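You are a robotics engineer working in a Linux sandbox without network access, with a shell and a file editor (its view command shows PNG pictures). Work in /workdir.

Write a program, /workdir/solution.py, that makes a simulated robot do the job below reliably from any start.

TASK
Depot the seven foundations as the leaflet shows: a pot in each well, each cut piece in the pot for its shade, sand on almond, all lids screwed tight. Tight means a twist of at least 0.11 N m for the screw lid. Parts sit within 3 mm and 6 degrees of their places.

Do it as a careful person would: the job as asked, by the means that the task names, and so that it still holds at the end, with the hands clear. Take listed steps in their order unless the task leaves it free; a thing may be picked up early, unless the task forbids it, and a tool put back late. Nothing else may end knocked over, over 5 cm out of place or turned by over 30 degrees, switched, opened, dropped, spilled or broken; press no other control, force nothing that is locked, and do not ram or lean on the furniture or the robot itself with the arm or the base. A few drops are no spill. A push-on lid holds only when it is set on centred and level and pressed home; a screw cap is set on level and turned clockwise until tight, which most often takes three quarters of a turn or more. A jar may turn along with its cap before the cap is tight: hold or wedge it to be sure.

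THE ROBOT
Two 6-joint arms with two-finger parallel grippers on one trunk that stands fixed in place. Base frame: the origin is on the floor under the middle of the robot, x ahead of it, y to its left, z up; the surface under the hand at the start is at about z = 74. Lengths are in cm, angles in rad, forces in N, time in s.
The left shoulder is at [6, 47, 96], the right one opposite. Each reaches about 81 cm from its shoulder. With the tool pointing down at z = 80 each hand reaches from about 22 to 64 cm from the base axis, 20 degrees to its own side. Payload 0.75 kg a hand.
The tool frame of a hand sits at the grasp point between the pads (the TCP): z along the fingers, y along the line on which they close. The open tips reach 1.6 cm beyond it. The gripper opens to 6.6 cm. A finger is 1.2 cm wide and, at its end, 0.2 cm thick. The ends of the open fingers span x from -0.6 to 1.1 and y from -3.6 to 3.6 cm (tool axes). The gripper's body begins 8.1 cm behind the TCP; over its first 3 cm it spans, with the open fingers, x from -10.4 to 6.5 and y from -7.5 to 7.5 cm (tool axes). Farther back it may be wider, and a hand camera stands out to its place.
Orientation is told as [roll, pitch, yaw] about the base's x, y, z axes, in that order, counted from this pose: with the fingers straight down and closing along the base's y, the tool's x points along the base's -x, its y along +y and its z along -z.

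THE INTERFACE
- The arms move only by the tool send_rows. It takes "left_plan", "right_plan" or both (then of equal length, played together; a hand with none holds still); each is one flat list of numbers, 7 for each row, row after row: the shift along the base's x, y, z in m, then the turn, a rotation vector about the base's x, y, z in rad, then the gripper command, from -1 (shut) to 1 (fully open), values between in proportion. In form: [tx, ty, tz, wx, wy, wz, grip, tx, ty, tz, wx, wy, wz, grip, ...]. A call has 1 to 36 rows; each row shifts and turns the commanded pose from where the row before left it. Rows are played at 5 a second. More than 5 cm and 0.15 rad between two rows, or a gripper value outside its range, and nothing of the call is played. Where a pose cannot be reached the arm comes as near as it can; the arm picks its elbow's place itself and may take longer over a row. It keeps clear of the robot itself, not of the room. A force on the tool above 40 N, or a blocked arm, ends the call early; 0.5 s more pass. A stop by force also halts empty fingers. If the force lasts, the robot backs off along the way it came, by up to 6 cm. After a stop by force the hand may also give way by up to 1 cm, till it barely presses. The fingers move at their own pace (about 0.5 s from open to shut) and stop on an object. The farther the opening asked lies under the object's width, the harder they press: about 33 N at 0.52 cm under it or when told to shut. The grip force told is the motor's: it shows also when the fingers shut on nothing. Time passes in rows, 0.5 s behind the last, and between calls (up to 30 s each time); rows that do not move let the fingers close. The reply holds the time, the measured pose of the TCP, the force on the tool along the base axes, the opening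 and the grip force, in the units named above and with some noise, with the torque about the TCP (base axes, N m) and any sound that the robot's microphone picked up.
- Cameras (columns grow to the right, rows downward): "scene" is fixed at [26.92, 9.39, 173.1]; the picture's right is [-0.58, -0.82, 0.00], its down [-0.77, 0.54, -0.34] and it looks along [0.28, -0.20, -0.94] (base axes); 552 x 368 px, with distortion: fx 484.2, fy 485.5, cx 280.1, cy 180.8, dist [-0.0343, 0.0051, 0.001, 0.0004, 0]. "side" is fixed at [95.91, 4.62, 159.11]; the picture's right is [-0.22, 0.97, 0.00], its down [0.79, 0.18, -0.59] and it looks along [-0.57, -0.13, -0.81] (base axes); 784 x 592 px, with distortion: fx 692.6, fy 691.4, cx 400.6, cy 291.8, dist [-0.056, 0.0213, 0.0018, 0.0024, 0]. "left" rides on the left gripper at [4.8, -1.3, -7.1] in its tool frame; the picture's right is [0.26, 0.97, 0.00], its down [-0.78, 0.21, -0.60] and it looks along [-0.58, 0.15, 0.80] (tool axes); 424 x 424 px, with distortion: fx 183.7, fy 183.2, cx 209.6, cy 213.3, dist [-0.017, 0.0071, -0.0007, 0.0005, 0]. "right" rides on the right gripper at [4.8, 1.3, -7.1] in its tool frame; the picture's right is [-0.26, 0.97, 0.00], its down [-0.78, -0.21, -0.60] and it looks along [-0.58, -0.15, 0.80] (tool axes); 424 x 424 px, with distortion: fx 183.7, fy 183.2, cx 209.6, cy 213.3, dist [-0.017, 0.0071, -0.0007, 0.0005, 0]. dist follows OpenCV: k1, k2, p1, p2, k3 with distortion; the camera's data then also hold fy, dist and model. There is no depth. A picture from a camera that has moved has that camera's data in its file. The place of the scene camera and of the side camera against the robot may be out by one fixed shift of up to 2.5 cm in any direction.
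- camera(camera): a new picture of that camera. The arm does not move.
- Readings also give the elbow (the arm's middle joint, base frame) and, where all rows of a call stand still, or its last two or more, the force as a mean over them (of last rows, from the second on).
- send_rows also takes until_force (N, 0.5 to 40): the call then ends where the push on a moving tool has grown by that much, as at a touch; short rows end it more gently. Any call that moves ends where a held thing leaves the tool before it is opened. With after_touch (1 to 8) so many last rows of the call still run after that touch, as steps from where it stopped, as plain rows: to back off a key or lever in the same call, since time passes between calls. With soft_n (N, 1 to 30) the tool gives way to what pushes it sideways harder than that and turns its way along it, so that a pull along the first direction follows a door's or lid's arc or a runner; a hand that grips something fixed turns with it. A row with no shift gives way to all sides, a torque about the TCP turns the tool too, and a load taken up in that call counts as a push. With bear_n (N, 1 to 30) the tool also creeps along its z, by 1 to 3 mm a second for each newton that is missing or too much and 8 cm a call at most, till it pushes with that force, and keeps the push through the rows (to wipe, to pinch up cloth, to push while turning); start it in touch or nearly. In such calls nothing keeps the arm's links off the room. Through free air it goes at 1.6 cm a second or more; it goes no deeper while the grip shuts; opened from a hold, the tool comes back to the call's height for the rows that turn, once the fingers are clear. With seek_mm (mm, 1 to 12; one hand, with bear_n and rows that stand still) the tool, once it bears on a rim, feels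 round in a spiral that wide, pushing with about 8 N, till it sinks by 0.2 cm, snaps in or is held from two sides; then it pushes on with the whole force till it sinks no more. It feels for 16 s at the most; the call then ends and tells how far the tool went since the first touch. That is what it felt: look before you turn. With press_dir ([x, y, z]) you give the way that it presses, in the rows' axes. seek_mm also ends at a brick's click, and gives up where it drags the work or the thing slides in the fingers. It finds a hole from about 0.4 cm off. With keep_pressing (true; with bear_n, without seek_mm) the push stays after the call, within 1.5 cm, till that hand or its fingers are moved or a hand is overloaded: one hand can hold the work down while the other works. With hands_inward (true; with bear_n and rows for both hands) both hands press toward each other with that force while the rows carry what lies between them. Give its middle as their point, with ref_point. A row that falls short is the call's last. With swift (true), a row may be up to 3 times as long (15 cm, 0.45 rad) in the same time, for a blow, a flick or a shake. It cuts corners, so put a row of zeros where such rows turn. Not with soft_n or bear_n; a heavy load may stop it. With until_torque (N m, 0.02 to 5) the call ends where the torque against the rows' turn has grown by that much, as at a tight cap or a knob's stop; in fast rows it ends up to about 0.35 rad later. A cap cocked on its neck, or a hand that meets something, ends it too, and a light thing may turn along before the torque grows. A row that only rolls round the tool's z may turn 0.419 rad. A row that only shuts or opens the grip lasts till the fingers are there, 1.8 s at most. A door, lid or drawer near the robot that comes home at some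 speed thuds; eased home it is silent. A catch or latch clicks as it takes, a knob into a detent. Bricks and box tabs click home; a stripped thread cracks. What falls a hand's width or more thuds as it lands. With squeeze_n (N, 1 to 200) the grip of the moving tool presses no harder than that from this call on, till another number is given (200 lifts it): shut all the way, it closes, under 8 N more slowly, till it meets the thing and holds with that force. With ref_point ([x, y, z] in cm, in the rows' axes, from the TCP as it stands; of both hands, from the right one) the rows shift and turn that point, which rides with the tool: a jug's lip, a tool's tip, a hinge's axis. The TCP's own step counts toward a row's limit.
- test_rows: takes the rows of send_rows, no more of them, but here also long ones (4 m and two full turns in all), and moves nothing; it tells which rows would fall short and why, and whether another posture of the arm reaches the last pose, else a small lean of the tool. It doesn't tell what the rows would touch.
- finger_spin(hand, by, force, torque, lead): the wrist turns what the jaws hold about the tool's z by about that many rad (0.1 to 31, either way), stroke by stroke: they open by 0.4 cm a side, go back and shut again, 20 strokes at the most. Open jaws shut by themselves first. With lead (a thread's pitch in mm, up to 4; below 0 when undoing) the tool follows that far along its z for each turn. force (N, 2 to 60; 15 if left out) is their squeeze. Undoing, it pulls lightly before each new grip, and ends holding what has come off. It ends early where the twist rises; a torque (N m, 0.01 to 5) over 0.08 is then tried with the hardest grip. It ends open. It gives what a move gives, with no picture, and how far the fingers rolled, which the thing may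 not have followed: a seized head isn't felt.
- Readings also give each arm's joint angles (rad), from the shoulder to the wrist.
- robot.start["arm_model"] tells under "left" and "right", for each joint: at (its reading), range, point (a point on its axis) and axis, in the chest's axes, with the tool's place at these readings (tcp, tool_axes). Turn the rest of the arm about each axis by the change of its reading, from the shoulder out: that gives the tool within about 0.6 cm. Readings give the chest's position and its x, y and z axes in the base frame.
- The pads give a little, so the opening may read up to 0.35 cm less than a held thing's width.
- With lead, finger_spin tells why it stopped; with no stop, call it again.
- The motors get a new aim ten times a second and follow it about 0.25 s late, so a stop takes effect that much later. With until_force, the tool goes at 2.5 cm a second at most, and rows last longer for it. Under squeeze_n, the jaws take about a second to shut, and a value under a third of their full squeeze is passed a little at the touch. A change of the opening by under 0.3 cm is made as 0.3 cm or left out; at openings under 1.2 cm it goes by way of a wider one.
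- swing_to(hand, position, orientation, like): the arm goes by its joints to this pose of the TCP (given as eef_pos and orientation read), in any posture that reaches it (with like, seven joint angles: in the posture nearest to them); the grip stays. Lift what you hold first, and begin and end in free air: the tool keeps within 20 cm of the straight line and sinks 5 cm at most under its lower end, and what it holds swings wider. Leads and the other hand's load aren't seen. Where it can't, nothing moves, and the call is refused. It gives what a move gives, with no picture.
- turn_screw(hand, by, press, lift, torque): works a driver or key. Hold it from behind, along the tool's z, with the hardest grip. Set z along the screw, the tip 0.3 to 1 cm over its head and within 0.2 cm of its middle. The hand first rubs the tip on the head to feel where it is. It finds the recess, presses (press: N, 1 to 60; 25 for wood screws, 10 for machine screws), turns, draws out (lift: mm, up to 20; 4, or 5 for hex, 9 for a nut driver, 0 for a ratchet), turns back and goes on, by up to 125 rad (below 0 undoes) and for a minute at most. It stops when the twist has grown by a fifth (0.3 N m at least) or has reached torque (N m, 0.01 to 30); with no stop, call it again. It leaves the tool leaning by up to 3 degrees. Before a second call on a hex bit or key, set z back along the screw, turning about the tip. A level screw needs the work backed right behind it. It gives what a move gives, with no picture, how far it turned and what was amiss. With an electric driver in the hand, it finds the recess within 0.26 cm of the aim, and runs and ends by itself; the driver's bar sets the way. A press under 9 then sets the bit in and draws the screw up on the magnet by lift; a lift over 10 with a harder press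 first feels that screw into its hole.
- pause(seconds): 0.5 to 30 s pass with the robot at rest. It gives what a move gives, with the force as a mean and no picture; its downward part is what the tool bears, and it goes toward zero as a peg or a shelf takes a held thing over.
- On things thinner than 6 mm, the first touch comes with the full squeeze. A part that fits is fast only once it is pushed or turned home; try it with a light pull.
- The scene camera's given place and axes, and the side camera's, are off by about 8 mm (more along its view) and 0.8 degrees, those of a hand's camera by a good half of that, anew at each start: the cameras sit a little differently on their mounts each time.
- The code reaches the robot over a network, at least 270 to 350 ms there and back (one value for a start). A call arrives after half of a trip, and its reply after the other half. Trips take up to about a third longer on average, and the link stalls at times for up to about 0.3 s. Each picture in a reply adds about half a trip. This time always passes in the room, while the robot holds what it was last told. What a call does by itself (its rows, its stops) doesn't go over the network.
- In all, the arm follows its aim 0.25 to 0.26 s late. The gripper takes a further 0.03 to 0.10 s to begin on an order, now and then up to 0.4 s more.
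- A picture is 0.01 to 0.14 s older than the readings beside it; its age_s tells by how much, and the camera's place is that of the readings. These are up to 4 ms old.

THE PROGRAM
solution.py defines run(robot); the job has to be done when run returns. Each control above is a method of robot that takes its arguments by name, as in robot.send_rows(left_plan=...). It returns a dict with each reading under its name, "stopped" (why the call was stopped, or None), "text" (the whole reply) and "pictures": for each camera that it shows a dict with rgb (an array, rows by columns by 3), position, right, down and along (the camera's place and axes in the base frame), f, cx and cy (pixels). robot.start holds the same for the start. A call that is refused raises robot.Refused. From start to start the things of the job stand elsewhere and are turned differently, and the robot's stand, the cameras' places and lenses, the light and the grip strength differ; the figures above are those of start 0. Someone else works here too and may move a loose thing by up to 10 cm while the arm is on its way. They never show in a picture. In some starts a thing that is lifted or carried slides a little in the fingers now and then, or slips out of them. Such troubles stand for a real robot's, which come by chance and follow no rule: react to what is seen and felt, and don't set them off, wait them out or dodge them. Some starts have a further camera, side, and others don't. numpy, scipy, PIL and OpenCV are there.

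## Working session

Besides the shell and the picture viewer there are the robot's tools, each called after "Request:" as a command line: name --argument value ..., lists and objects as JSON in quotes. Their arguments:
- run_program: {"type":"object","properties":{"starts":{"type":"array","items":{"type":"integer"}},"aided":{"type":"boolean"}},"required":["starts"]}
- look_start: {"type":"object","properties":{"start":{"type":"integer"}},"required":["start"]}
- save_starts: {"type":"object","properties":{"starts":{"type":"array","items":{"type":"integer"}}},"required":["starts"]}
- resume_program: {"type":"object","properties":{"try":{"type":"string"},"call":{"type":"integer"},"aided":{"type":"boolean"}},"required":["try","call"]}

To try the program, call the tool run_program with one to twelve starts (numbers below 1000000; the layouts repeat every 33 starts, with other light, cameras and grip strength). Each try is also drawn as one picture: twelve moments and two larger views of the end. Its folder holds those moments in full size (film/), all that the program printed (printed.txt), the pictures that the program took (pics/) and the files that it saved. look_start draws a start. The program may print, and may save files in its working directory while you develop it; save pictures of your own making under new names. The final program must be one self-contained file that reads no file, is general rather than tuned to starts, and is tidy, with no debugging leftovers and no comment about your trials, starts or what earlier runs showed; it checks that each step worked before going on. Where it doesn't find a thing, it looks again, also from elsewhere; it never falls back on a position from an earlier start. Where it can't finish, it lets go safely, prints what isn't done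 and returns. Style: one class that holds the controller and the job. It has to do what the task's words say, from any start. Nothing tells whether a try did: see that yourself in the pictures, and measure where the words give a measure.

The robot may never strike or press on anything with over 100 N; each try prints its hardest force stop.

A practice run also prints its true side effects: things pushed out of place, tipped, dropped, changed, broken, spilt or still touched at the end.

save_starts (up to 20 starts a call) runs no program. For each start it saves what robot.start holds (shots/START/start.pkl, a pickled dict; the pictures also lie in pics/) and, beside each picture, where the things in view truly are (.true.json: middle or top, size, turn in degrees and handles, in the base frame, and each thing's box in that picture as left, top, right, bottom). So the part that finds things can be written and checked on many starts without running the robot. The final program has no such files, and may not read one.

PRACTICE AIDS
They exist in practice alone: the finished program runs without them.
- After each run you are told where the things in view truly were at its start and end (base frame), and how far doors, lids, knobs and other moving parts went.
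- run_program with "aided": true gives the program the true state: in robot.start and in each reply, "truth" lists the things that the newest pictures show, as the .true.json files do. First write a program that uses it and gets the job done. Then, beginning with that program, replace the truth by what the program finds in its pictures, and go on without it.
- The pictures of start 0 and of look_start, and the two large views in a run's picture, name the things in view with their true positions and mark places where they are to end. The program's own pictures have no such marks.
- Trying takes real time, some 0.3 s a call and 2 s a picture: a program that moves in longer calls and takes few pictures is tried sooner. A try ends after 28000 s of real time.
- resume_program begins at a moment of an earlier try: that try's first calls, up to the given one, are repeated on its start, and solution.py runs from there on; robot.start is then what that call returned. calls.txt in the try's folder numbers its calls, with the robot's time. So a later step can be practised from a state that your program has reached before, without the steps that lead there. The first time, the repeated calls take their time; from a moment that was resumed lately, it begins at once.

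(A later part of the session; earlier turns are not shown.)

```bash
cd /workdir && md5sum solution.py && wc -l src/*.py && cat src/d_job.py
```

```text
cb8e48f8a1f4fea374907ca5fd9974a8  solution.py
   421 src/a_geo.py
   341 src/b_obj.py
   373 src/c_ctl.py
   749 src/d_job.py
    54 src/z_rec.py
  1938 total

    # ------------------------------------------------------------ finding things

    def of_kind(self, kind):
        return [thing for thing in self.things if thing.kind is kind]

    def missing(self, kind):
        return len(self.of_kind(kind)) < kind.count

    def discover(self, views, kind, near=None):
        """Add what the views show of a kind and is not yet known.  A lost pot may have fallen right into a well."""
        for well in self.wells:
            if kind is POT and near is not None and self.missing(POT) and self.holds_pot(views, well):
                self.things.append(well.pot)
        known = [STICK_HULL + (STICK_X, y, 0) for y in STICK_Y] + [hull_of(thing.kind, thing.pose) for thing in self.things]
        for fit in detect([hide(view, known, 1) for view in views], kind, near):
            gaps = [norm(thing.pose[:2, 3] - fit.pose[:2, 3]) - 0.35 * (thing.kind.width + kind.width)
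                    for thing in self.things]
            if self.missing(kind) and min(gaps) > 0:
                self.things.append(make_thing(kind, fit.pose))
                print("found", kind.name, fit.pose[:3, 3].round(1), round(np.degrees(tilt_of(fit.pose))), round(fit.score, 2))  #DBG

    def vantages(self, arm, point):
        """Poses from which the hand camera sees the table about a point."""
        facing = self.bearing(arm, point)
        for ahead, yaw in ((-6, 0), (0, 0.9), (6, 0), (0, -0.9)):
            spot = point + turn(facing * Z) @ (ahead * X)
            tool = self.within_reach(arm, pose((*spot[:2], 91), pointing(facing + yaw, 0)))
            if self.reaches(arm, tool, REACH + 1) and self.room(carry(tool, hand_points(OPEN))) > 1.5:
                yield tool

    def tour(self, arm, targets):
        self.take_turn(arm)
        views = []
        for target in targets:
            self.travel(arm, target, width=OPEN)
            views.append(self.look(arm))
            self.note("tour", views[-1])  #DBG
        return views

    def search(self, kind, near=None):
        """Look for missing things of a kind: about the given place, then over the whole table."""
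        tours = [] if near is None else [(self.active, near)]
        for arm in sorted(self.arms, key=lambda arm: arm is not self.active):
            side = 1 if arm is self.left else -1
            tours += [(arm, np.array([x, side * y, MAT_Z])) for x, y in ((-14, 8), (-8, 30), (14, 32), (2, 11))]
        for arm, point in tours:
            views = self.tour(arm, self.vantages(arm, point)) if self.missing(kind) else []
            if views:
                print("search", kind.name, arm.name, point)  #DBG
                self.discover(views, kind, point)
            if views and point is not near and self.missing(kind):
                self.discover(views, kind)

    def prepare(self):
        """Find the fixture, calibrate both arms and find the pots and the lids."""
        tours = [self.calibrate(arm) for arm in self.arms] if self.find_fixture() else [[]]
        if not all(tours):
            return False
        for view in sum(tours, []): self.note("survey", view)  #DBG
        for kind in (POT, LID):
            self.discover(sum(tours, []), kind)
        for kind in (POT, LID):
            self.search(kind)
        return True

    # ------------------------------------------------------------ planning

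    @staticmethod
    def bearing(arm, point):
        return np.arctan2(point[1] - arm.base[1, 3], point[0] - arm.base[0, 3])

    def stretch(self, arm, tool):
        return norm(wrist_of(forward(self.joints(arm, tool))))

    def comfort(self, arm, tool, opening, ignore, reach=REACH):
        """How well the hand fits into this pose, or None if it does not."""
        if any((np.abs(twist_between(tool, failed)) < (1, 1, 1, 0.3, 0.3, 0.3)).all() for failed in self.failed_grips):
            return None
        if not (self.reaches(arm, tool, reach - 0.4) and self.reaches(arm, shifted(tool, 3.5 * Z))):
            return None
        hand = carry(tool, hand_points(opening))
        room, headroom = self.room(hand, ignore), self.headroom(hand)
        if room < 0.25 or headroom < 0.03:
            return None
        spin, strain = self.joints(arm, tool)[5], max(self.stretch(arm, tool) - STEADY_REACH, 0)
        return min(room, 1.2) + 3 * min(headroom, 0.4) - abs(np.sin(spin)) - 0.3 * abs(spin) - 0.6 * strain

    def stance(self, arm, kind, frame, lean, opening, ignore, reach=REACH):
        """The best yaw of the hand about a thing in this pose, or None."""
        options = [(self.comfort(arm, frame @ grip_pose(kind, yaw, lean), opening, ignore, reach), yaw)
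                   for yaw in kind.turns]
        return max((option for option in options if option[0] is not None), default=(None, None))[1]

    def plan(self, arm, thing, start, goal, leans, reach, ignore):
        """The easiest way for the arm to take the thing from the start to the goal, or None.

        Its effort grows with the lean's place in the list and with the arm's stretch at the start.
        """
        kind, plans = thing.kind, []
        for rank, lean in enumerate(leans):
            give = self.stance(arm, kind, goal, lean, kind.width + 0.8, [thing, *ignore], reach)
            take = None if give is None else self.stance(arm, kind, start, lean, kind.width + 1.4, [thing])
            if take is not None:
                strain = max(self.stretch(arm, start @ grip_pose(kind, take, lean)) - FIRM_REACH + 0.5, 0)
                effort = rank + 2 * strain
                plans.append(Record(arm=arm, thing=thing, lean=lean, yaw=take, skew=np.eye(4), relay=False, effort=effort,
                                    cost=effort + self.stretch(arm, goal @ grip_pose(kind, give, lean)) / 3,
                                    goal=goal @ pose(rotation=turn((give - take) * Z))))
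                if not strain:
                    break
        return min(plans, key=lambda plan: plan.cost, default=None)

    def best_plan(self, thing, start, goal, fine=False, ignore=()):
        """The easier plan of the two arms.  Fine work is done with the camera overhead and the arm well bent."""
        leans, reach = (OVERHEAD, STEADY_REACH if thing.kind is LID else REACH) if fine else (UPRIGHT, REACH)
        plans = [self.plan(arm, thing, start, goal, leans, reach, ignore) for arm in self.arms]
        return min(filter(None, plans), key=lambda plan: plan.cost, default=None)

    def free_spots(self, thing):
        """Free places on the mat in front of the palette, those best reached by both arms first."""
        spots = [np.array([x, y, MAT_Z]) for x in (-12.3, -10.5, -8.7) for y in np.arange(-24, 24.1, 1.5)]
        spots = [spot for spot in spots if self.room(spot[None] + 0.5 * Z, [thing]) > 4.2]
        return sorted(spots, key=lambda spot: max(norm(spot - arm.base[:3, 3]) for arm in self.arms))

    def relay_plan(self, thing, goal, fine, ignore):
        """A plan to set the thing down where it can be taken on to the goal.  Its cost is the larger of the two.

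        A pot that cannot be gripped squarely is gripped askew; the closing fingers turn it.
        """
        plans = []
        for skew in (pose(rotation=turn(angle * Z)) for angle in ((0, 0.35, -0.35) if thing.kind is POT else (0,))):
            for spot in self.free_spots(thing)[:24:3]:
                first = self.best_plan(thing, thing.pose @ skew, pose(spot, turn(np.pi / 4 * Z)))
                second = first and self.best_plan(thing, first.goal, goal, fine, ignore)
                if second:
                    costs = first.cost, second.cost
                    plans.append((sum(costs), altered(first, cost=max(costs), skew=skew, relay=True)))
            if plans:
                return min(plans, key=lambda option: option[0])[1]
        return None

    def choose(self, thing, goal, ignore):
        """The direct plan, unless it is much easier to set the thing down on the way and grip it anew."""
        fine = thing.kind is not POT
        plan = self.best_plan(thing, thing.pose, goal, fine, ignore)
        aslant = fine and tilt_of(thing.pose) > 0.06
        if plan is None or aslant or plan.effort > 8.5:
            relay = self.relay_plan(thing, goal, fine, ignore)
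            if relay and (plan is None or aslant or relay.cost < plan.cost - 2.5):
                print("relay", relay.goal[:3, 3], plan and np.degrees(plan.lean), relay.skew[1, 0])  #DBG
                return relay
        return plan

    def fetch(self, kind, goal, side, ignore=()):
        """Take up a loose thing in a grip that suits the goal.

        Of those that gave least trouble it is one that lies on the palette, or else the farthest to the given side.
        """
        if not any(thing.loose for thing in self.of_kind(kind)):
            self.search(kind)
        loose = sorted((thing for thing in self.of_kind(kind) if thing.loose),
                       key=lambda thing: (thing.failures, not over_palette(thing.pose[:3, 3]), -side * thing.pose[1, 3]))
        for thing in loose:
            for _ in range(4):
                plan = self.choose(thing, goal, ignore)
                if plan is None:
                    break
                if self.pick(plan):
                    if not plan.relay:
                        return plan
                    self.put_down(plan.arm, plan.goal)
        self.failed_grips = []
        raise self.Lost(loose[0] if loose else None)

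    # ------------------------------------------------------------ taking and letting go

    def sight(self, arm, thing):
        """Measure a thing that lies right before the hand.  Returns whether it is there.

        A piece on its stick serves as a landmark instead.
        """
        kind, view = thing.kind, self.look(arm)
        if on_stick(thing):
            fit = refine(view, kind, thing.pose, spread(0.25, 1e-3), 0.4, self.tool(arm)[:3, 3])
        else:
            fit = max((measure([view], kind, thing.pose[:3, 3], span) for span in (0.8, 0.24)), key=lambda fit: fit.score)
        print("   sight", round(fit.score, 2), fit.pose[:3, 3] - thing.pose[:3, 3], view.fit.matched)  #DBG
        self.note("sight", view, kind, fit.pose)  #DBG
        if fit.score < kind.clear:
            return False
        if on_stick(thing):
            self.correct(arm, fit, slack=LANDMARK_SLACK)
        else:
            change = yaw_of(thing.pose) - yaw_of(fit.pose)
            change = np.round(change / (np.pi / 2)) * np.pi / 2 if kind is POT else change
            thing.pose = fit.pose @ pose(rotation=turn(change * Z))
        return True

    def close(self, arm, kind):
        """Shut the fingers gently while the arm stays as it is.  Returns whether they hold such a thing."""
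        self.play(arm, [arm.q], then=0, hold=1, free=False, squeeze_n=kind.squeeze)
        for _ in range(3):
            if arm.reply[arm.name + "_grip_force"] < 0.5 * kind.squeeze:
                self.play(arm, [], hold=2, free=False)
        return -0.3 < arm.width - kind.width < 0.12

    def pick(self, plan):
        """Grip the thing and lift it.  Returns False if the grip fails or, seen from near by, does not suit."""
        arm, thing, kind = plan.arm, plan.thing, plan.thing.kind
        print("pick", kind.name, arm.name, round(np.degrees(plan.lean)), thing.pose[:3, 3].round(1), "call", self.robot.n)  #DBG
        grip, tilt = plan.skew @ grip_pose(kind, plan.yaw, plan.lean), tilt_of(thing.pose)
        self.take_turn(arm)
        self.travel(arm, shifted(thing.pose @ grip, (kind.height + 1.3) * Z), width=kind.width + 2.9)
        seen, tool = self.sight(arm, thing), thing.pose @ grip
        if not seen:
            self.failed_grips.append(tool)
            raise self.Lost(thing)
        if tilt_of(thing.pose) > tilt + 0.1 or self.comfort(arm, tool, kind.width + 1.4, [thing], REACH + 0.4) is None:
            print("   replan")  #DBG
            return False
        descent = self.line(arm, [shifted(tool, (kind.height - kind.grip_height + 0.6) * Z), tool], 1.5)
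        self.play(arm, [arm.q] * 3 + descent, width=kind.width + 1.4, hold=2)
        arrived = norm(twist_between(self.tool(arm), tool)[:3]) < 0.7
        if arrived:
            self.settle(arm, tool, 0.1, 0.1, 0.02)
        if not (arrived and self.close(arm, kind)):
            print("   NO GRIP", arrived, arm.width, twist_between(self.tool(arm), tool)[:3])  #DBG
            self.failed_grips.append(tool)
            self.back_off(arm, kind.width)
            return False
        print("   grip", arm.width, arm.reply[arm.name + "_grip_force"], twist_between(self.tool(arm), tool)[:3], round(self.stretch(arm, tool), 1))  #DBG
        arm.held, arm.hold = thing, inv(self.tool(arm)) @ thing.pose @ plan.skew
        arm.hold[1, 3] -= middle_of(kind, arm.hold)[1]
        arm.grasp = arm.hold
        self.move(arm, shifted(self.tool(arm), 2.0 * Z), hold=2)
        if kind is POT:
            self.check_hold(arm)
        return True

    def check_hold(self, arm, view=None):
        """Measure how the held thing sits in the fingers."""
        view, kind = view or self.look(arm), arm.held.kind
        grasp = self.tool(arm) @ arm.grasp
        doubt = spread(0.15, 0.03) if kind is POT else spread((0.15, 0.15, 0.005), 0.002)
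        fit = refine(view, kind, grasp, doubt, 0.4)
        print("   hold", round(fit.score, 2), fit.twist[:3])  #DBG
        self.note("hold", view, kind, fit.pose, grasp)  #DBG
        if fit.score > kind.clear:
            arm.hold = inv(self.tool(arm)) @ fit.pose

    def held_pose(self, arm):
        return self.tool(arm) @ arm.hold

    def bring(self, arm, goal, height):
        """Carry the held thing to the given height above the goal."""
        self.travel(arm, shifted(goal, height * Z) @ inv(arm.hold))

    def let_go(self, arm, rest=None, rise=3.0):
        thing, arm.held = arm.held, None
        thing.pose = self.held_pose(arm)
        self.play(arm, [arm.q if rest is None else rest], width=thing.kind.width + 0.7, free=False, lead=False)
        if arm.width < thing.kind.width + 0.3:
            self.play(arm, [], free=False)
        print("   let go", twist_between(thing.pose, self.held_pose(arm)), arm.width, arm.reply[arm.name + "_grip_force"])  #DBG
        self.note("open", self.hand_view(arm), thing.kind, self.held_pose(arm))  #DBG
        self.move(arm, shifted(self.tool(arm), rise * Z), hold=2)

    def put_down(self, arm, goal):
        thing = arm.held
        self.bring(arm, goal, 1.5)
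        self.check_hold(arm)
        self.move(arm, shifted(goal, -0.1 * Z) @ inv(arm.hold), step=0.7, hold=1, free=False)
        self.let_go(arm)
        thing.pose = resting(thing.kind, thing.pose[:3, 3], yaw_of(thing.pose))

    def set_aside(self, arm):
        """Put the held thing down on the nearest free place of the mat that this grip can reach, or else right here."""
< truncated lines 287-468 >
...        self.check_hold(arm)
            goal = pose((*well.pot.pose[:2, 3], rim), plan.goal[:3, :3])
            tool = goal @ inv(arm.hold)
            hand = carry(tool, hand_points(kind.width))
            tool = shifted(tool, (rim + 0.25 + height - hand[norm(hand - goal[:3, 3], axis=1) < 4, 2].min()) * Z)
            self.move(arm, tool, step=0.7, hold=2)
        n = self.robot.n  #DBG
        rest = self.ease(arm, (tool @ arm.hold)[:3, 3], 0.05, (-0.15, 0.15), 30)
        self.note("drop", self.hand_view(arm), kind, self.held_pose(arm), goal)  #DBG
        print("   at", twist_between(goal, self.held_pose(arm)), "tries", self.robot.n - n - 1, "call", self.robot.n)  #DBG
        self.let_go(arm, rest)
        self.note_placed(arm, piece, well)

    def fill_pot(self, well):
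        if well.pieces:
            self.centre(well)
        for kind in well.due[len(well.pieces):]:
            self.drop_piece(kind, well)
            self.centre(well)
        return True

    # ------------------------------------------------------------ lids

    def aim_lid(self, arm, well):
        """Measure the held lid and, by the piece under it, the pot.  Returns where to let the lid's foot go."""
        view = self.hand_view(arm)
        self.check_hold(arm, view)
        fit = find_under(view, self.held_pose(arm), well.pieces[-1])
        shift = fit.twist[:3] * (1, 1, 0)
        if fit.share > 0.62 and fit.matched > 17 and norm((well.pot.pose - well.pose)[:3, 3] + shift) < 0.33:
            for thing in (well.pot, *well.pieces):
                thing.pose = shifted(thing.pose, shift)
        return well.pot.pose[:3, 3] + (POT_HEIGHT - 0.14) * Z

    def feel_rim(self, arm, top):
        """Rest the held lid off-centre on the rim to learn how low it hangs.  Returns whether that is as expected."""
        tool = shifted(top, 0.5 * self.tool(arm)[:3, 1]) @ inv(arm.hold)
        self.move(arm, shifted(tool, 0.6 * Z), step=0.7, hold=2)
        for depth in (0.3, 0.5, 0.7):
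            self.move(arm, shifted(tool, -depth * Z), step=0.3, hold=2, free=False)
            height = self.held_pose(arm)[2, 3] - top[2, 3]
            if height > 0.2 - depth:
                break
        print("   feel", depth, round(height, 3), arm.reply[arm.name + "_ft_force"])  #DBG
        self.note("feel", self.hand_view(arm), LID, self.held_pose(arm), top)  #DBG
        if abs(height) < 0.45:
            arm.grasp = arm.hold = inv(self.tool(arm)) @ shifted(self.held_pose(arm), -(height + GIVE) * Z)
        self.move(arm, shifted(self.tool(arm), 0.7 * Z), step=0.7, hold=2)
        return abs(height) < 0.45

    def hover(self, arm, well, top):
        """Centre the held lid and bring its skirt just over the neck.  Returns the joints at rest there, or None."""
        for _ in range(2):
            self.check_hold(arm)
            if not self.feel_rim(arm, top):
                break
            for height in (0.8, 0.35):
                goal = self.aim_lid(arm, well)
                self.move(arm, pose(goal + height * Z, top[:3, :3]) @ inv(arm.hold), step=0.7, hold=2)
            n = self.robot.n  #DBG
            rest = self.ease(arm, goal, 0.06, (-0.4, 0.06), 120, partial(self.aim_lid, arm, well))
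            print("   hover", twist_between(top, self.held_pose(arm)), "tries", self.robot.n - n, "call", self.robot.n)  #DBG
            if rest is not None:
                return rest
            self.move(arm, shifted(top, 1.6 * Z) @ inv(arm.hold), hold=2)
        return None

    def place_lid(self, well):
        """Let a lid settle on the thread by itself.  If that shifts the piece, take the lid off again."""
        rim, piece = shifted(well.pose, POT_HEIGHT * Z), well.pieces[-1]
        plan = self.fetch(LID, shifted(rim, -LID_START * Z), 1, [well.pot, *well.pieces])
        arm, lid = plan.arm, plan.thing
        top = pose((*well.pot.pose[:2, 3], rim[2, 3]), plan.goal[:3, :3])
        self.bring(arm, top, 1.6)
        rest = self.hover(arm, well, top)
        if rest is None:
            lid.failures += 1
            self.set_aside(arm)
            self.centre(well)
            return False
        self.note("hover", self.hand_view(arm), LID, self.held_pose(arm), top)  #DBG
        self.let_go(arm, rest, 2.0)
        view = self.look(arm)
        fit = find_lid(view, shifted(top, -LID_START * Z))
        print("   rest", round(fit.score, 2), twist_between(top, fit.pose)[:5], self.offsets(well))  #DBG
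        if fit.score < LID.clear:
            raise self.Lost(lid)
        self.note_placed(arm, lid, well)
        lid.pose[:2, 3] = fit.pose[:2, 3]
        under = find_under(view, lid.pose, piece)
        well.set_ons += 1
        if well.set_ons > 3 or under.matched > 8 and norm((under.pose - lid.pose)[:2, 3]) < 0.21:
            return True
        print("REDO", (under.pose - lid.pose)[:2, 3])  #DBG
        if not self.take_off(well):
            return True
        self.centre(well)
        return False

    def stroke_plan(self, well):
        """The arm, lean and half angle of the longest easy turning stroke on this well's lid."""
        options, ignore = [], [well.lid, well.pot, *well.pieces]
        for arm, lean in itertools.product(self.arms, np.radians(np.arange(0, 43, 3))):
            facing = self.bearing(arm, well.pose[:3, 3])
            for half in np.arange(0.3, 1.85, 0.15):
                ends = [well.lid.pose @ grip_pose(LID, facing + side * half, lean) for side in (1, -1)]
                if any(self.comfort(arm, end, LID.width + 1.2, ignore, FIRM_REACH) is None for end in ends):
                    break
                options.append(Record(arm=arm, thing=well.lid, lean=lean, half=half, facing=facing))
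        return max(options, key=lambda option: np.log(option.half) - 3 * option.lean, default=None)

    @staticmethod
    def lid_grip(plan, yaw, height=0.0):
        return shifted(plan.thing.pose, height * Z) @ grip_pose(LID, plan.facing + yaw, plan.lean)

    def grip_lid(self, plan, well, yaw):
        """From just above it, close the fingers on a lid that sits on its pot."""
        arm, lid = plan.arm, well.lid
        fit = find_lid(self.look(arm), lid.pose)
        print("      lid", round(fit.score, 2), twist_between(lid.pose, fit.pose)[:5], self.offsets(well))  #DBG
        if fit.score < LID.clear - 0.2:
            well.lid, well.turned = None, 0.0
            raise self.Lost(lid)
        if fit.score > LID.clear:
            lid.pose[:2, 3] = well.pose[:2, 3] + np.clip(fit.pose[:2, 3] - well.pose[:2, 3], -0.07, 0.07)
        self.move(arm, self.lid_grip(plan, yaw), hold=2)
        self.settle(arm, self.lid_grip(plan, yaw), 0.06, 0.12, 0.02)
        if not self.close(arm, LID):
            raise self.Lost(None)
        arm.hold = inv(self.tool(arm)) @ lid.pose
        arm.hold[1, 3] -= middle_of(LID, arm.hold)[1]
        arm.grasp = arm.hold

    @staticmethod
    def twist(arm):
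        """The torque about the vertical, as the last joint feels it."""
        axis = forward(arm.q)[:3, 2]
        return abs(np.dot(arm.reply[arm.name + "_moment"], axis) / axis[2])

    def pull_off(self, arm, lid):
        """Twist a lid back against its thread's start, which wedges the pot, and pull.  Returns whether it came off."""
        for count in range(10):
            target = nudge(lid.pose, np.r_[0.12 * count * Z, (0.2 + 0.04 * count) * Z])
            self.play(arm, [self.joints(arm, target @ inv(arm.hold))], hold=1, free=False)
            rise = self.held_pose(arm)[2, 3] - lid.pose[2, 3]
            print("      pull", count, round(rise, 2), round(self.twist(arm), 2), arm.reply[arm.name + "_ft_force"])  #DBG
            if count and self.twist(arm) < TIGHT:
                return True
            if rise > 0.45:
                break
        self.move(arm, shifted(self.tool(arm), -(rise + 0.2) * Z), step=0.5, hold=1, free=False)
        return False

    def take_off(self, well):
        """Undo a lid that has only been set on, and put it aside.  Returns whether it came off."""
        plan = self.stroke_plan(well)
        if not plan:
            return False
        arm, lid = plan.arm, well.lid
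        self.take_turn(arm)
        self.travel(arm, self.lid_grip(plan, -0.3, 1.6), width=LID.width + 1.2)
        self.grip_lid(plan, well, -0.3)
        self.move(arm, shifted(self.tool(arm), -0.2 * Z), hold=1, free=False)
        if not any(self.pull_off(arm, lid) for _ in range(3)):
            self.release(arm, well)
            self.move(arm, shifted(self.tool(arm), 2.0 * Z), hold=2)
            return False
        arm.held, lid.loose, well.lid, well.turned = lid, True, None, 0.0
        self.set_aside(arm)
        return True

    def is_tight(self, arm, well):
        """Whether the twist is twice that asked for, also when read again, or has been well over it for three steps."""
        twists = [self.twist(arm)]
        while len(twists) < 3 and np.mean(twists) > 2 * TIGHT:
            self.play(arm, [], free=False)
            twists.append(self.twist(arm))
        well.twists.append(np.mean(twists))
        if len(twists) > 1: print("      again", np.array(twists))  #DBG
        return well.twists[-1] > 2 * TIGHT or min(well.twists[-3:]) > 1.5 * TIGHT

    def stroke(self, arm, well, angle):
        """Press the gripped lid down and turn it clockwise by the angle, in small steps near the thread's end.

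        Returns the angle turned, which is less if the lid has become tight.
        """
        lid, turned = well.lid, 0.0
        while turned < angle - 0.05 and not well.tight:
            step = min(angle - turned, np.clip(FREE_TURN - well.turned, 0.15, 0.9))
            overlap = min(LID_START + LID_PITCH * (well.turned + step) / (2 * np.pi), LID_END)
            lid.pose[2, 3] = well.pose[2, 3] + POT_HEIGHT - overlap
            axis = np.r_[well.pose[:2, 3], lid.pose[2, 3] - 0.3]
            yaws = -np.linspace(turned, turned + step, int(step / 0.12) + 3)[1:]
            self.play(arm, [self.joints(arm, pose(axis, turn(yaw * Z)) @ inv(arm.hold)) for yaw in yaws],
                      hold=1, free=False, until_torque=0.3)
            turned, well.turned = turned + step, well.turned + step
            error = self.held_pose(arm)[:3, 3] - axis - 0.3 * Z
            print(f"      {well.turned:.2f}:{self.twist(arm):.2f}", error, np.round(arm.reply[arm.name + "_ft_force"]), arm.width)  #DBG
            if arm.reply["stopped"] or norm(error) > 0.5 or arm.width < LID.width - 0.4:
                well.tight = "torque" in (arm.reply["stopped"] or "") and well.turned > FREE_TURN
                break
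            well.tight = self.is_tight(arm, well)
        return turned

    def release(self, arm, well):
        """Let the pot stand free in its well before the fingers open, so that it does not jump."""
        goal = np.r_[well.pose[:2, 3], min(self.held_pose(arm)[2, 3], well.lid.pose[2, 3])]
        n = self.robot.n  #DBG
        rest = self.ease(arm, goal, 0.06, (-0.1, 0.1), 20)
        print("      release", self.robot.n - n, self.held_pose(arm)[:3, 3] - goal)  #DBG
        self.play(arm, [arm.q if rest is None else rest], width=LID.width + 1.2, hold=1, free=False, lead=False)

    def tighten(self, well):
        """Turn the lid, stroke by stroke, until the twist is well over that asked for."""
        plan = self.stroke_plan(well)
        if not plan:
            return False
        arm = plan.arm
        print("   strokes", arm.name, round(np.degrees(plan.lean)), round(plan.half, 2), "call", self.robot.n)  #DBG
        self.take_turn(arm)
        self.travel(arm, self.lid_grip(plan, plan.half, 1.6), width=LID.width + 1.2)
        while True:
            self.grip_lid(plan, well, plan.half)
            yaw = plan.half - self.stroke(arm, well, 2 * plan.half)
            self.release(arm, well)
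            if well.tight or well.turned > 2 * FREE_TURN:
                break
            yaws = np.linspace(yaw, plan.half, int((plan.half - yaw) / 0.14) + 2)
            self.play(arm, [self.joints(arm, self.lid_grip(plan, yaw, 0.3)) for yaw in yaws], hold=2)
        self.move(arm, shifted(self.tool(arm), 2.0 * Z), hold=2)
        self.travel(arm, self.lid_grip(plan, 0, 2.2))
        fit = find_lid(self.look(arm), well.lid.pose)
        gap = fit.pose[2, 3] - (well.pose[2, 3] + POT_HEIGHT - LID_END)
        print("   screwed", round(fit.score, 2), round(gap, 2), well.tight, self.offsets(well), "call", self.robot.n)  #DBG
        if not well.tight:
            well.lid.failures += 1
            self.take_off(well)
        well.tight = well.tight and gap < 0.2
        return well.tight

    def close_pot(self, well):
        if len(well.pieces) < len(well.due):
            self.fill_pot(well)
        return bool(well.lid or self.place_lid(well)) and self.tighten(well)

    # ------------------------------------------------------------ the job

    def attempt(self, step, *arguments):
        """Do one step of the job, several times over if need be.  Returns whether it worked."""
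        self.failed_grips = []
        for _ in range(6):
            try:
                trouble, self.trouble = self.trouble, None
                if trouble:
                    self.recover(*trouble.args)
                if step(*arguments):
                    return True
            except self.Lost as lost:
                self.trouble = lost
        return False

    def at_each(self, step, wells):
        """Do a step at each of the wells, coming back once to those where it failed.  Returns those where it worked."""
        failed = [well for well in wells if not self.attempt(step, well)]
        failed = [well.shade for well in failed if not self.attempt(step, well)]
        return [well for well in wells if well.shade not in failed]

    def clear_hands(self):
        for arm in sorted(self.arms, key=lambda arm: arm is not self.active):
            self.park(arm)
        return True

    @staticmethod
    def undone(well):
        """What remains to be done at a well."""
        steps = [("pot", well.pot), *((kind.name, k < len(well.pieces)) for k, kind in enumerate(well.due)),
                 ("lid", well.lid), ("tightening", well.tight)]
        return [name for name, done in steps if not done]

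    def work(self):
        if self.attempt(self.prepare):
            self.checkpoint("ready")  #DBG
            potted = self.at_each(self.place_pot, self.wells[::-1])
            self.checkpoint("pots")  #DBG
            filled = self.at_each(self.fill_pot, potted[::-1])
            self.checkpoint("pieces")  #DBG
            self.at_each(self.close_pot, filled)
            self.attempt(self.clear_hands)
        remains = [f"{well.shade} well: {', '.join(self.undone(well))}" for well in self.wells if self.undone(well)]
        print("Not done - " + "; ".join(remains) if remains else "All pieces are in their pots and all lids are tight.")
```

```bash
cd /workdir && cat src/c_ctl.py
```

```text
class Depotter:
    """Controls both arms and does the job."""

    class Lost(Exception):
        """A move was stopped, or the thing given as the argument is not where it was thought to be."""

    def __init__(self, robot):
        self.robot = robot
        self.arms = [self.make_arm(name) for name in ("left", "right")]
        self.left, self.right = self.arms
        self.active = self.left
        self.things = [make_thing(kind, pose((STICK_X, y, PIECE_Z))) for y, kind in zip(STICK_Y, PIECES)]
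        self.wells = [Record(pose=pose((0, y, PALETTE_Z - WELL_DEPTH)), shade=shade, due=[kind], pot=None, pieces=[],
                             lookout=None, lid=None, set_ons=0, turned=0.0, twists=[0.0], tight=False)
                      for y, shade, kind in zip(WELL_Y, SHADES, PIECES)]
        self.wells[-1].due.append(PIECES[-1])
        self.failed_grips, self.trouble = [], None

    # ------------------------------------------------------------ arm model

    def make_arm(self, name):
        start = self.robot.start
        shoulder = np.array(start["arm_model"][name]["point"][1]) + start["chest position"]
        arm = Record(name=name, shoulder=shoulder, base=pose(shoulder), grip=OPEN, held=None, parked=False, reply=start,
                     mount=pose(MOUNT[name][:3], turn(MOUNT[name][3:])), errors=np.zeros(24),
                     error_covariance=ERROR_PRIOR,
                     lag=np.r_[np.zeros(6), SAG, FRICTION_BAND, np.zeros(6)], balance=np.ones(3, np.float32),
                     lag_covariance=np.diag(np.r_[AIM_DOUBT, SAG_DOUBT, 0.3 * FRICTION_BAND, [0.003] * 6] ** 2))
        self.read(arm, start)
        arm.aim = self.resting_aim(arm)
        return arm

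    @staticmethod
    def read(arm, reply):
        axes = Rotation.from_euler("xyz", reply[arm.name + "_orientation"]).as_matrix() @ DOWN
        arm.q = backward(pose(np.array(reply[arm.name + "_eef_pos"]) - arm.shoulder, axes))
        arm.width = reply[arm.name + "_gripper_width"]

    @staticmethod
    def tool(arm, q=None, errors=None):
        """True pose of the tool.  The errors are joint offsets and twists of the shoulder, the hand and the result."""
        offsets, shoulder, hand, local = (arm.errors if errors is None else errors).reshape(4, 6)
        linkage = forward((arm.q if q is None else q) + offsets)
        return nudge(nudge(arm.base, shoulder) @ linkage @ nudge(np.eye(4), hand), local)

    @staticmethod
    def joints(arm, tool):
        offsets, shoulder, hand, local = arm.errors.reshape(4, 6)
        return backward(inv(nudge(arm.base, shoulder)) @ nudge(tool, -local) @ inv(nudge(np.eye(4), hand))) - offsets

    @staticmethod
    def from_platform(arm, q):
        """Distance of the hand from the robot's shelf, as it is read and as it truly is."""
        hands = [carry(forward(angles), OPEN_HAND) + arm.shoulder for angles in (q, q + arm.errors[:6])]
        return above_block(np.concatenate(hands), PLATFORM, PLATFORM_Z).min()

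    def reaches(self, arm, tool, reach=REACH):
        if norm(wrist_of(tool) - arm.base[:3, 3] - arm.errors[6:9]) > reach + 1.5:
            return False
        q = self.joints(arm, tool)
        return bool(norm(wrist_of(forward(q))) < reach and (q > JOINT_LOW).all() and (q < JOINT_HIGH).all()
                    and self.from_platform(arm, q) > 0.8)

    # ------------------------------------------------------------ motion

    @staticmethod
    def lag_terms(q, side):
        """How sag under the hand's weight, friction and drift add to each commanded joint angle."""
        heights = [carry(forward(q + step), -10 * Z)[2] for step in np.r_[np.zeros((1, 6)), 1e-4 * np.eye(6)]]
        return np.c_[np.diag((heights[0] - np.array(heights[1:])) / 1e-4), -np.diag(side), np.eye(6)]

    def learn_lag(self, arm, start, side):
        """Update the lag model, whose first part corrects the known aim, from where the joints came to rest."""
        moved = arm.q - start
        side = np.where((side == 0) & (np.abs(moved) > 0.002), np.sign(moved), side)
        aimed = backward(arm.aim)
        by_aim = inv(jacobian(forward, aimed))
        by_aim[:, 3:] = by_aim[:, 3:] @ arm.aim[:3, :3]
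        terms = np.c_[by_aim, self.lag_terms(arm.q, side)][side != 0]
        arm.lag_covariance[18:, 18:] += np.eye(6) * (0.003 ** 2 * norm(moved) + 0.0002 ** 2)
        noise = (0.002 ** 2 * np.eye(6) + by_aim @ AIM_JITTER @ by_aim.T)[side != 0][:, side != 0]
        surprise = (arm.q - aimed)[side != 0] - terms @ arm.lag
        size = surprise @ np.linalg.solve(terms @ arm.lag_covariance @ terms.T + noise, surprise)
        self.robot.stat("lag", arm.name, size, side, surprise, norm(moved))  #DBG
        if size > 60: print("      SHORT", round(size), surprise, side, "call", self.robot.n)  #DBG
        lost = np.diag(np.r_[2 * AIM_DOUBT, np.zeros(18)] ** 2) * (size > 60)
        arm.lag_covariance += lost
        gain = arm.lag_covariance @ terms.T @ inv(terms @ arm.lag_covariance @ terms.T + noise)
        arm.lag = arm.lag + gain @ surprise
        arm.lag_covariance = arm.lag_covariance - gain @ terms @ arm.lag_covariance + lost
        arm.aim = shifted(arm.aim, arm.lag[:3]) @ pose(rotation=turn(arm.lag[3:6]))
        arm.lag[:6] = 0

    def resting_aim(self, arm):
        """The command that holds the arm where it is."""
        return forward(arm.q - self.lag_terms(arm.q, np.zeros(6)) @ arm.lag[6:])

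    def lose_aim(self, arm):
        """After a stop the robot goes on from about where it is."""
        arm.aim = self.resting_aim(arm)
        arm.lag_covariance[:6, :6] += np.diag((2 * AIM_DOUBT) ** 2)

    def play(self, arm, path, width=None, hold=0, then=None, free=True, lead=True, **options):
        """Follow a list of joint vectors, leading each joint by its lag, and stand for hold rows.

        The fingers go to width on the way and to then at the end.  Free tells that the hand touches nothing.
        """
        arm.grip = arm.grip if width is None else min(width, OPEN)
        start, here, side, rows = arm.q, arm.q, np.zeros(6), []
        before = self.tool(arm)
        for q in path:
            moving = np.abs(q - here) > 0.0007
            side, here = (np.where(moving, np.sign(q - here), side), np.where(moving, q, here)) if lead else (side, q)
            step = twist_between(arm.aim, forward(here - self.lag_terms(here, side) @ arm.lag[6:]))
            count = int(max(norm(step[:3]) / 4.8, norm(step[3:]) / 0.145)) + 1
            row = np.round(step / count / ROW_UNITS, 4)
            rows += [[*row, 2 * arm.grip / OPEN - 1]] * count
            arm.aim = nudge(arm.aim, count * row * ROW_UNITS)
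        arm.grip = arm.grip if then is None else min(then, OPEN)
        rows += [[0] * 6 + [2 * arm.grip / OPEN - 1]] * max(hold, not rows)
        for first in range(0, len(rows), 36):
            plan = [float(value) for row in rows[first:first + 36] for value in row]
            try:
                arm.reply = self.robot.send_rows(**{arm.name + "_plan": plan}, **options)
            except self.robot.Refused:
                arm.reply = {**arm.reply, "stopped": "refused"}
            if arm.reply["stopped"]:
                break
        self.read(arm, arm.reply)
        self.forget_local_error(arm, twist_between(before, self.tool(arm)))
        stop = arm.reply["stopped"] or ""
        if stop:
            print("      STOPPED", stop[:150], arm.width, "call", self.robot.n)  #DBG
            self.lose_aim(arm)
        elif free and hold:
            self.learn_lag(arm, start, side)
        if arm.held and (stop or arm.width < arm.held.kind.width - 0.6):
            raise self.Lost(arm.held)
        if stop and "until_torque" not in options:
            raise self.Lost(None)

    @staticmethod
    def forget_local_error(arm, travel):
        keep = np.r_[np.ones(18), np.full(6, np.exp(-norm(travel[:3]) / 15 - norm(travel[3:]) / 1.0))]
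        arm.errors = arm.errors * keep
        arm.error_covariance = arm.error_covariance * np.outer(keep, keep)
        arm.error_covariance[18:, 18:] += np.diag(LOCAL_ERROR ** 2 * (1 - keep[18:] ** 2))

    @staticmethod
    def fractions(twist, step, ease):
        """Stations along a stretch, closer together toward its end if it is to be eased."""
        length = max(norm(twist[:3]) / step, norm(twist[3:]) / (0.035 * step))
        stations = np.linspace(0, 1, int(length * (1.6 if ease else 1)) + 2)[1:]
        return np.sin(stations * np.pi / 2) if ease else stations

    def line(self, arm, targets, step=2.0, start=None):
        """Joint path along straight lines through the target poses."""
        path, start = [], self.tool(arm) if start is None else start
        for index, target in enumerate(targets):
            twist = twist_between(start, target)
            if norm(twist) < 1e-6:
                continue
            path += [self.joints(arm, nudge(start, part * twist))
                     for part in self.fractions(twist, step, index == len(targets) - 1)]
            start = target
        return path

    def sweep(self, arm, start, end, step=3.6):
        """Joint path between two poses on which the wrist goes straight."""
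        first, last = self.joints(arm, start), self.joints(arm, end)
        wrists = wrist_of(forward(first)), wrist_of(forward(last))
        size = np.r_[wrists[1] - wrists[0], np.abs(last - first)[3:].max(), 0, 0]
        return [np.r_[arm_angles(wrists[0] + part * size[:3]), (first + part * (last - first))[3:]]
                for part in self.fractions(size, step, True)]

    def move(self, arm, *targets, step=2.0, **options):
        self.play(arm, self.line(arm, targets, step), **options)

    def settle(self, arm, target, level, height, angle, tries=6, free=True):
        """Bring the fingertips to the target within the given limits, moving as few joints as will do."""
        limits = np.array([level, level, height, angle, angle, angle])
        for _ in range(tries):
            error = twist_between(self.tool(arm) @ pose(TIP), target @ pose(TIP)) / limits
            if np.abs(error).max() < 1:
                return True
            effect = jacobian(lambda q: self.tool(arm, q) @ pose(TIP), arm.q) / limits[:, None]
            for joints in ([3, 4, 5], [2, 3, 4, 5], [0, 2, 3, 4, 5], [0, 1, 2, 3, 4, 5]):
                step = np.linalg.lstsq(effect[:, joints], error, rcond=None)[0]
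                if np.abs(effect[:, joints] @ step - error).max() < 0.7:
                    break
            self.robot.stat("settle", arm.name, error * limits, joints)  #DBG
            self.play(arm, [arm.q + np.eye(6)[:, joints] @ step], hold=2, free=free)
        return False

    def reach_step(self, arm, miss):
        """The turns of forearm and wrist that shift what is held sideways, and that of the shoulder for its height."""
        effect = jacobian(lambda q: self.tool(arm, q) @ arm.hold, arm.q)
        return np.linalg.solve(effect[:2, 3:5], miss[:2]), miss[2] / effect[2, 1]

    def ease(self, arm, goal, level, heights, tries, check=None):
        """Let the joints creep till the held thing's foot is over the goal and between the two heights.

        The wrist centres it.  The shoulder sets its height, pushed too gently to slip and only while it is well
        centred.  Now and then check may measure the goal anew.  Returns the joints at which the arm rests, or None.
        """
        rest = arm.q.copy()
        for count in range(tries):
            if check and count % 6 == 5:
                goal = check()
            miss = goal - self.held_pose(arm)[:3, 3]
            aside, too_low, too_high = norm(miss[:2]), -miss[2] < heights[0], -miss[2] > heights[1]
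            self.robot.stat("ease", arm.name, miss, arm.q, 0)  #DBG
            if aside < level and not (too_low or too_high) and count >= 2:
                return rest
            if norm(miss) > 1:
                break
            step, sink = self.reach_step(arm, miss)
            push = 0.8 * arm.lag[13] + 0.4 * max(abs(sink) - 0.005, 0)
            wanted = too_low or too_high and aside < max(1.5 * level, -miss[2] - 0.15)
            rest[3:5] += 0.3 * step
            self.play(arm, [rest + wanted * np.sign(sink) * push * np.eye(6)[1]], hold=int(wanted), free=False, lead=False)
            rest[1] = arm.q[1]
        return None

    def room(self, points, ignore=()):
        """Least distance of the points from all that stands on the table.  The leaflet is never close beside a thing."""
        beside = [4.5 - norm(points - thing.pose[:3, 3], axis=1) for thing in ignore if thing]
        gaps = [above_block(points, RACK, RACK_Z), np.max([from_leaflet(points), *beside], 0)]
        gaps += [above_post(points, np.array([STICK_X, y]), STICK_RADIUS, STICK_Z) for y in STICK_Y]
        gaps += [from_thing(points, thing.kind, thing.pose) for thing in self.things
                 if not any(thing is other for other in ignore)]
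        return float(np.min(gaps))

    @staticmethod
    def headroom(points):
        """Least height of the points above the table, the mat and the palette."""
        return float(np.min([points[:, 2] - TABLE_Z, above_block(points, MAT, MAT_Z),
                             above_block(points, np.add(PALETTE, (-0.7, 0.7, -0.7, 0.7)), PALETTE_Z)]))

    @staticmethod
    def load_points(arm):
        points = hand_points(arm.width)
        return np.r_[points, hull_of(arm.held.kind, arm.hold)] if arm.held else points

    def travel(self, arm, target, **options):
        """Go to a pose in free air by the lowest way that clears everything."""
        start, points = self.tool(arm), self.load_points(arm)

        def clearance(q):
            swept = carry(self.tool(arm, q), points)
            return min(self.room(swept, [arm.held]), self.headroom(swept), self.from_platform(arm, q))

        at_ends = min(clearance(arm.q), clearance(self.joints(arm, target)))
        far = norm((target - start)[:2, 3]) > 8
        for rise in (0, 2, 4, 6, 8, 11, 14)[int(far):]:
            height = min(start[2, 3], target[2, 3]) + rise
            first, last = (self.within_reach(arm, shifted(end, max(height - end[2, 3], 0) * Z)) for end in (start, target))
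            if all(clearance(q) > min(1.5, at_ends + rise / 2 - 0.1) for q in self.sweep(arm, first, last, 1.5)):
                break
        path = self.line(arm, [first]) + self.sweep(arm, first, last) + self.line(arm, [target], start=last)
        self.play(arm, path, **{"hold": 2, **options})

    @staticmethod
    def within_reach(arm, tool):
        """The pose, drawn toward the shoulder if it lies too far out."""
        outward = wrist_of(tool) - arm.base[:3, 3] - arm.errors[6:9]
        return shifted(tool, -outward * max(1 - (REACH + 0.5) / norm(outward), 0) * (1, 1, 0))

    # ------------------------------------------------------------ calibration

    def picture(self, name):
        return make_view(self.robot.camera(camera=name)["pictures"][name])

    def hand_view(self, arm, view=None, q=None):
        """The hand camera's picture at its pose in the work frame, with the fingers masked."""
        view = view or self.picture(arm.name)
        view = hide(altered(view, pose=arm.mount, rgb=view.rgb * arm.balance), finger_hulls(arm.width), 2)
        return altered(view, pose=self.tool(arm, q) @ arm.mount)

    def doubt(self, arm, q=None):
        """How the tool's pose depends on the arm's errors, and its covariance."""
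        sensitivity = jacobian(lambda errors: self.tool(arm, q, errors), arm.errors)
        return sensitivity, sensitivity @ arm.error_covariance @ sensitivity.T

    def correct(self, arm, fit, q=None, slack=spread(0.01, 0.0005)):
        """Update the arm's errors from the fit, about the TCP, of a body whose place is known."""
        sensitivity, covariance = self.doubt(arm, q)
        noise = inv(fit.information + inv(spread(10.0, 1.0)))
        gain = arm.error_covariance @ sensitivity.T @ inv(covariance + noise + slack)
        arm.errors = arm.errors - gain @ noise @ fit.evidence
        arm.error_covariance = arm.error_covariance - gain @ sensitivity @ arm.error_covariance

    def register(self, arm, view, q=None, search=False):
        """Correct the arm's model by where the view shows the fixture.  Returns the corrected view."""
        covariance, pivot = self.doubt(arm, q)[1], self.tool(arm, q)[:3, 3]
        if search:
            found = search_fixture(view, np.zeros(2), 9, np.radians([-6, -3, 0, 3, 6]), np.radians([-4, 0, 4]))
            fit = fit_edges([view], fixture_edges, found.pose, spread(2.0, 0.08), (2, 1.5), pivot)
            fit.evidence = fit.information @ twist_between(pose(pivot), fit.pose @ pose(pivot))
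        else:
            bare = hide(view, [hull_of(thing.kind, self.tool(arm) @ arm.hold if thing is arm.held else thing.pose)
                               for thing in self.things])
            doubt = 25 * np.sqrt(np.trace(covariance[:3, :3])) + 200 * np.sqrt(np.trace(covariance[3:, 3:]))
            reaches = [reach for reach in (10, 7, 5, 4) if reach < 2 * doubt] + [3, 2, 1.5]
            fit = fit_edges([bare], fixture_edges, np.eye(4), 4 * covariance, reaches, pivot)
        view.fit = fit  #DBG
        registered = fit.matched >= (150 if search else 30) and fit.share >= (0.6 if search else 0.45)
        if registered:
            self.correct(arm, fit, q)
        return altered(view, pose=self.tool(arm, q) @ arm.mount, registered=registered)

    def look(self, arm):
        return self.register(arm, self.hand_view(arm))

    def find_fixture(self):
        """Set the work frame from the first camera that shows the fixture.  Returns whether one does."""
        for name in ("scene", "side", "left", "right"):
            if name in self.robot.start["pictures"]:
                yaws, tilts = np.radians(np.arange(-45, 46, 3)), np.radians([-4, 0, 4] if name in MOUNT else [0])
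                fit = search_fixture(self.picture(name), TABLE_MIDDLE, 28, yaws, tilts)
                print("fixture", name, round(fit.share, 2), fit.matched)  #DBG
                if fit.share > 0.4 and fit.matched > 120:
                    work = pose(carry(fit.pose, PALETTE_Z * Z) * (1, 1, 0), turn(yaw_of(fit.pose) * Z))
                    for arm in self.arms:
                        arm.base = inv(work) @ pose(arm.shoulder)
                    return True
        for arm in self.arms:
            self.play(arm, self.sweep(arm, self.tool(arm), arm.base @ PARKED), hold=2)
        return False

    def park(self, arm):
        if not arm.parked:
            self.travel(arm, arm.base @ PARKED, hold=0)
            arm.parked = True

    def take_turn(self, arm):
        """Clear the table for this arm."""
        self.park(self.right if arm is self.left else self.left)
        self.active, arm.parked = arm, False

    def survey_poses(self, arm):
        """Poses from which the hand camera sees the fixture and this arm's half of the table."""
        side = 1 if arm is self.left else -1
        for x, y, z, yaw, lean in SURVEY:
            options = (pose((x - back, side * (y + back), z), pointing(np.radians(side * yaw), np.radians(lean)))
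                       for back in range(15))
            yield next(tool for tool in options if self.reaches(arm, tool))

    def calibrate(self, arm):
        """Tour the survey poses; find the camera's mount from the fingers and the arm's errors from the fixture.

        Returns the views, or none if too few of them show the fixture.
        """
        self.take_turn(arm)
        arm.errors, arm.error_covariance = np.zeros(24), ERROR_PRIOR
        shots, registered = [], 0
        for target in self.survey_poses(arm):
            self.play(arm, self.sweep(arm, self.tool(arm), target), width=OPEN, hold=3)
            shots.append((self.picture(arm.name), arm.q))
        fingers = find_fingers([view for view, _ in shots], arm.mount)
        arm.mount = inv(fingers.pose) @ arm.mount
        print(arm.name, "fingers", fingers.matched, round(fingers.share, 2), end=" | ")  #DBG
        for view, q in shots:
            view = self.register(arm, self.hand_view(arm, view, q), q, search=registered < 3)
            registered += view.registered
            self.forget_local_error(arm, np.full(6, 100.0))
            print(view.fit.matched, round(view.fit.share, 2), end="; " if q is not arm.q else "\n")  #DBG
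        if registered < 4:
            return []
        arm.balance = arm.balance * white_balance([self.hand_view(arm, view, q) for view, q in shots])
        return [self.hand_view(arm, view, q) for view, q in shots]
```

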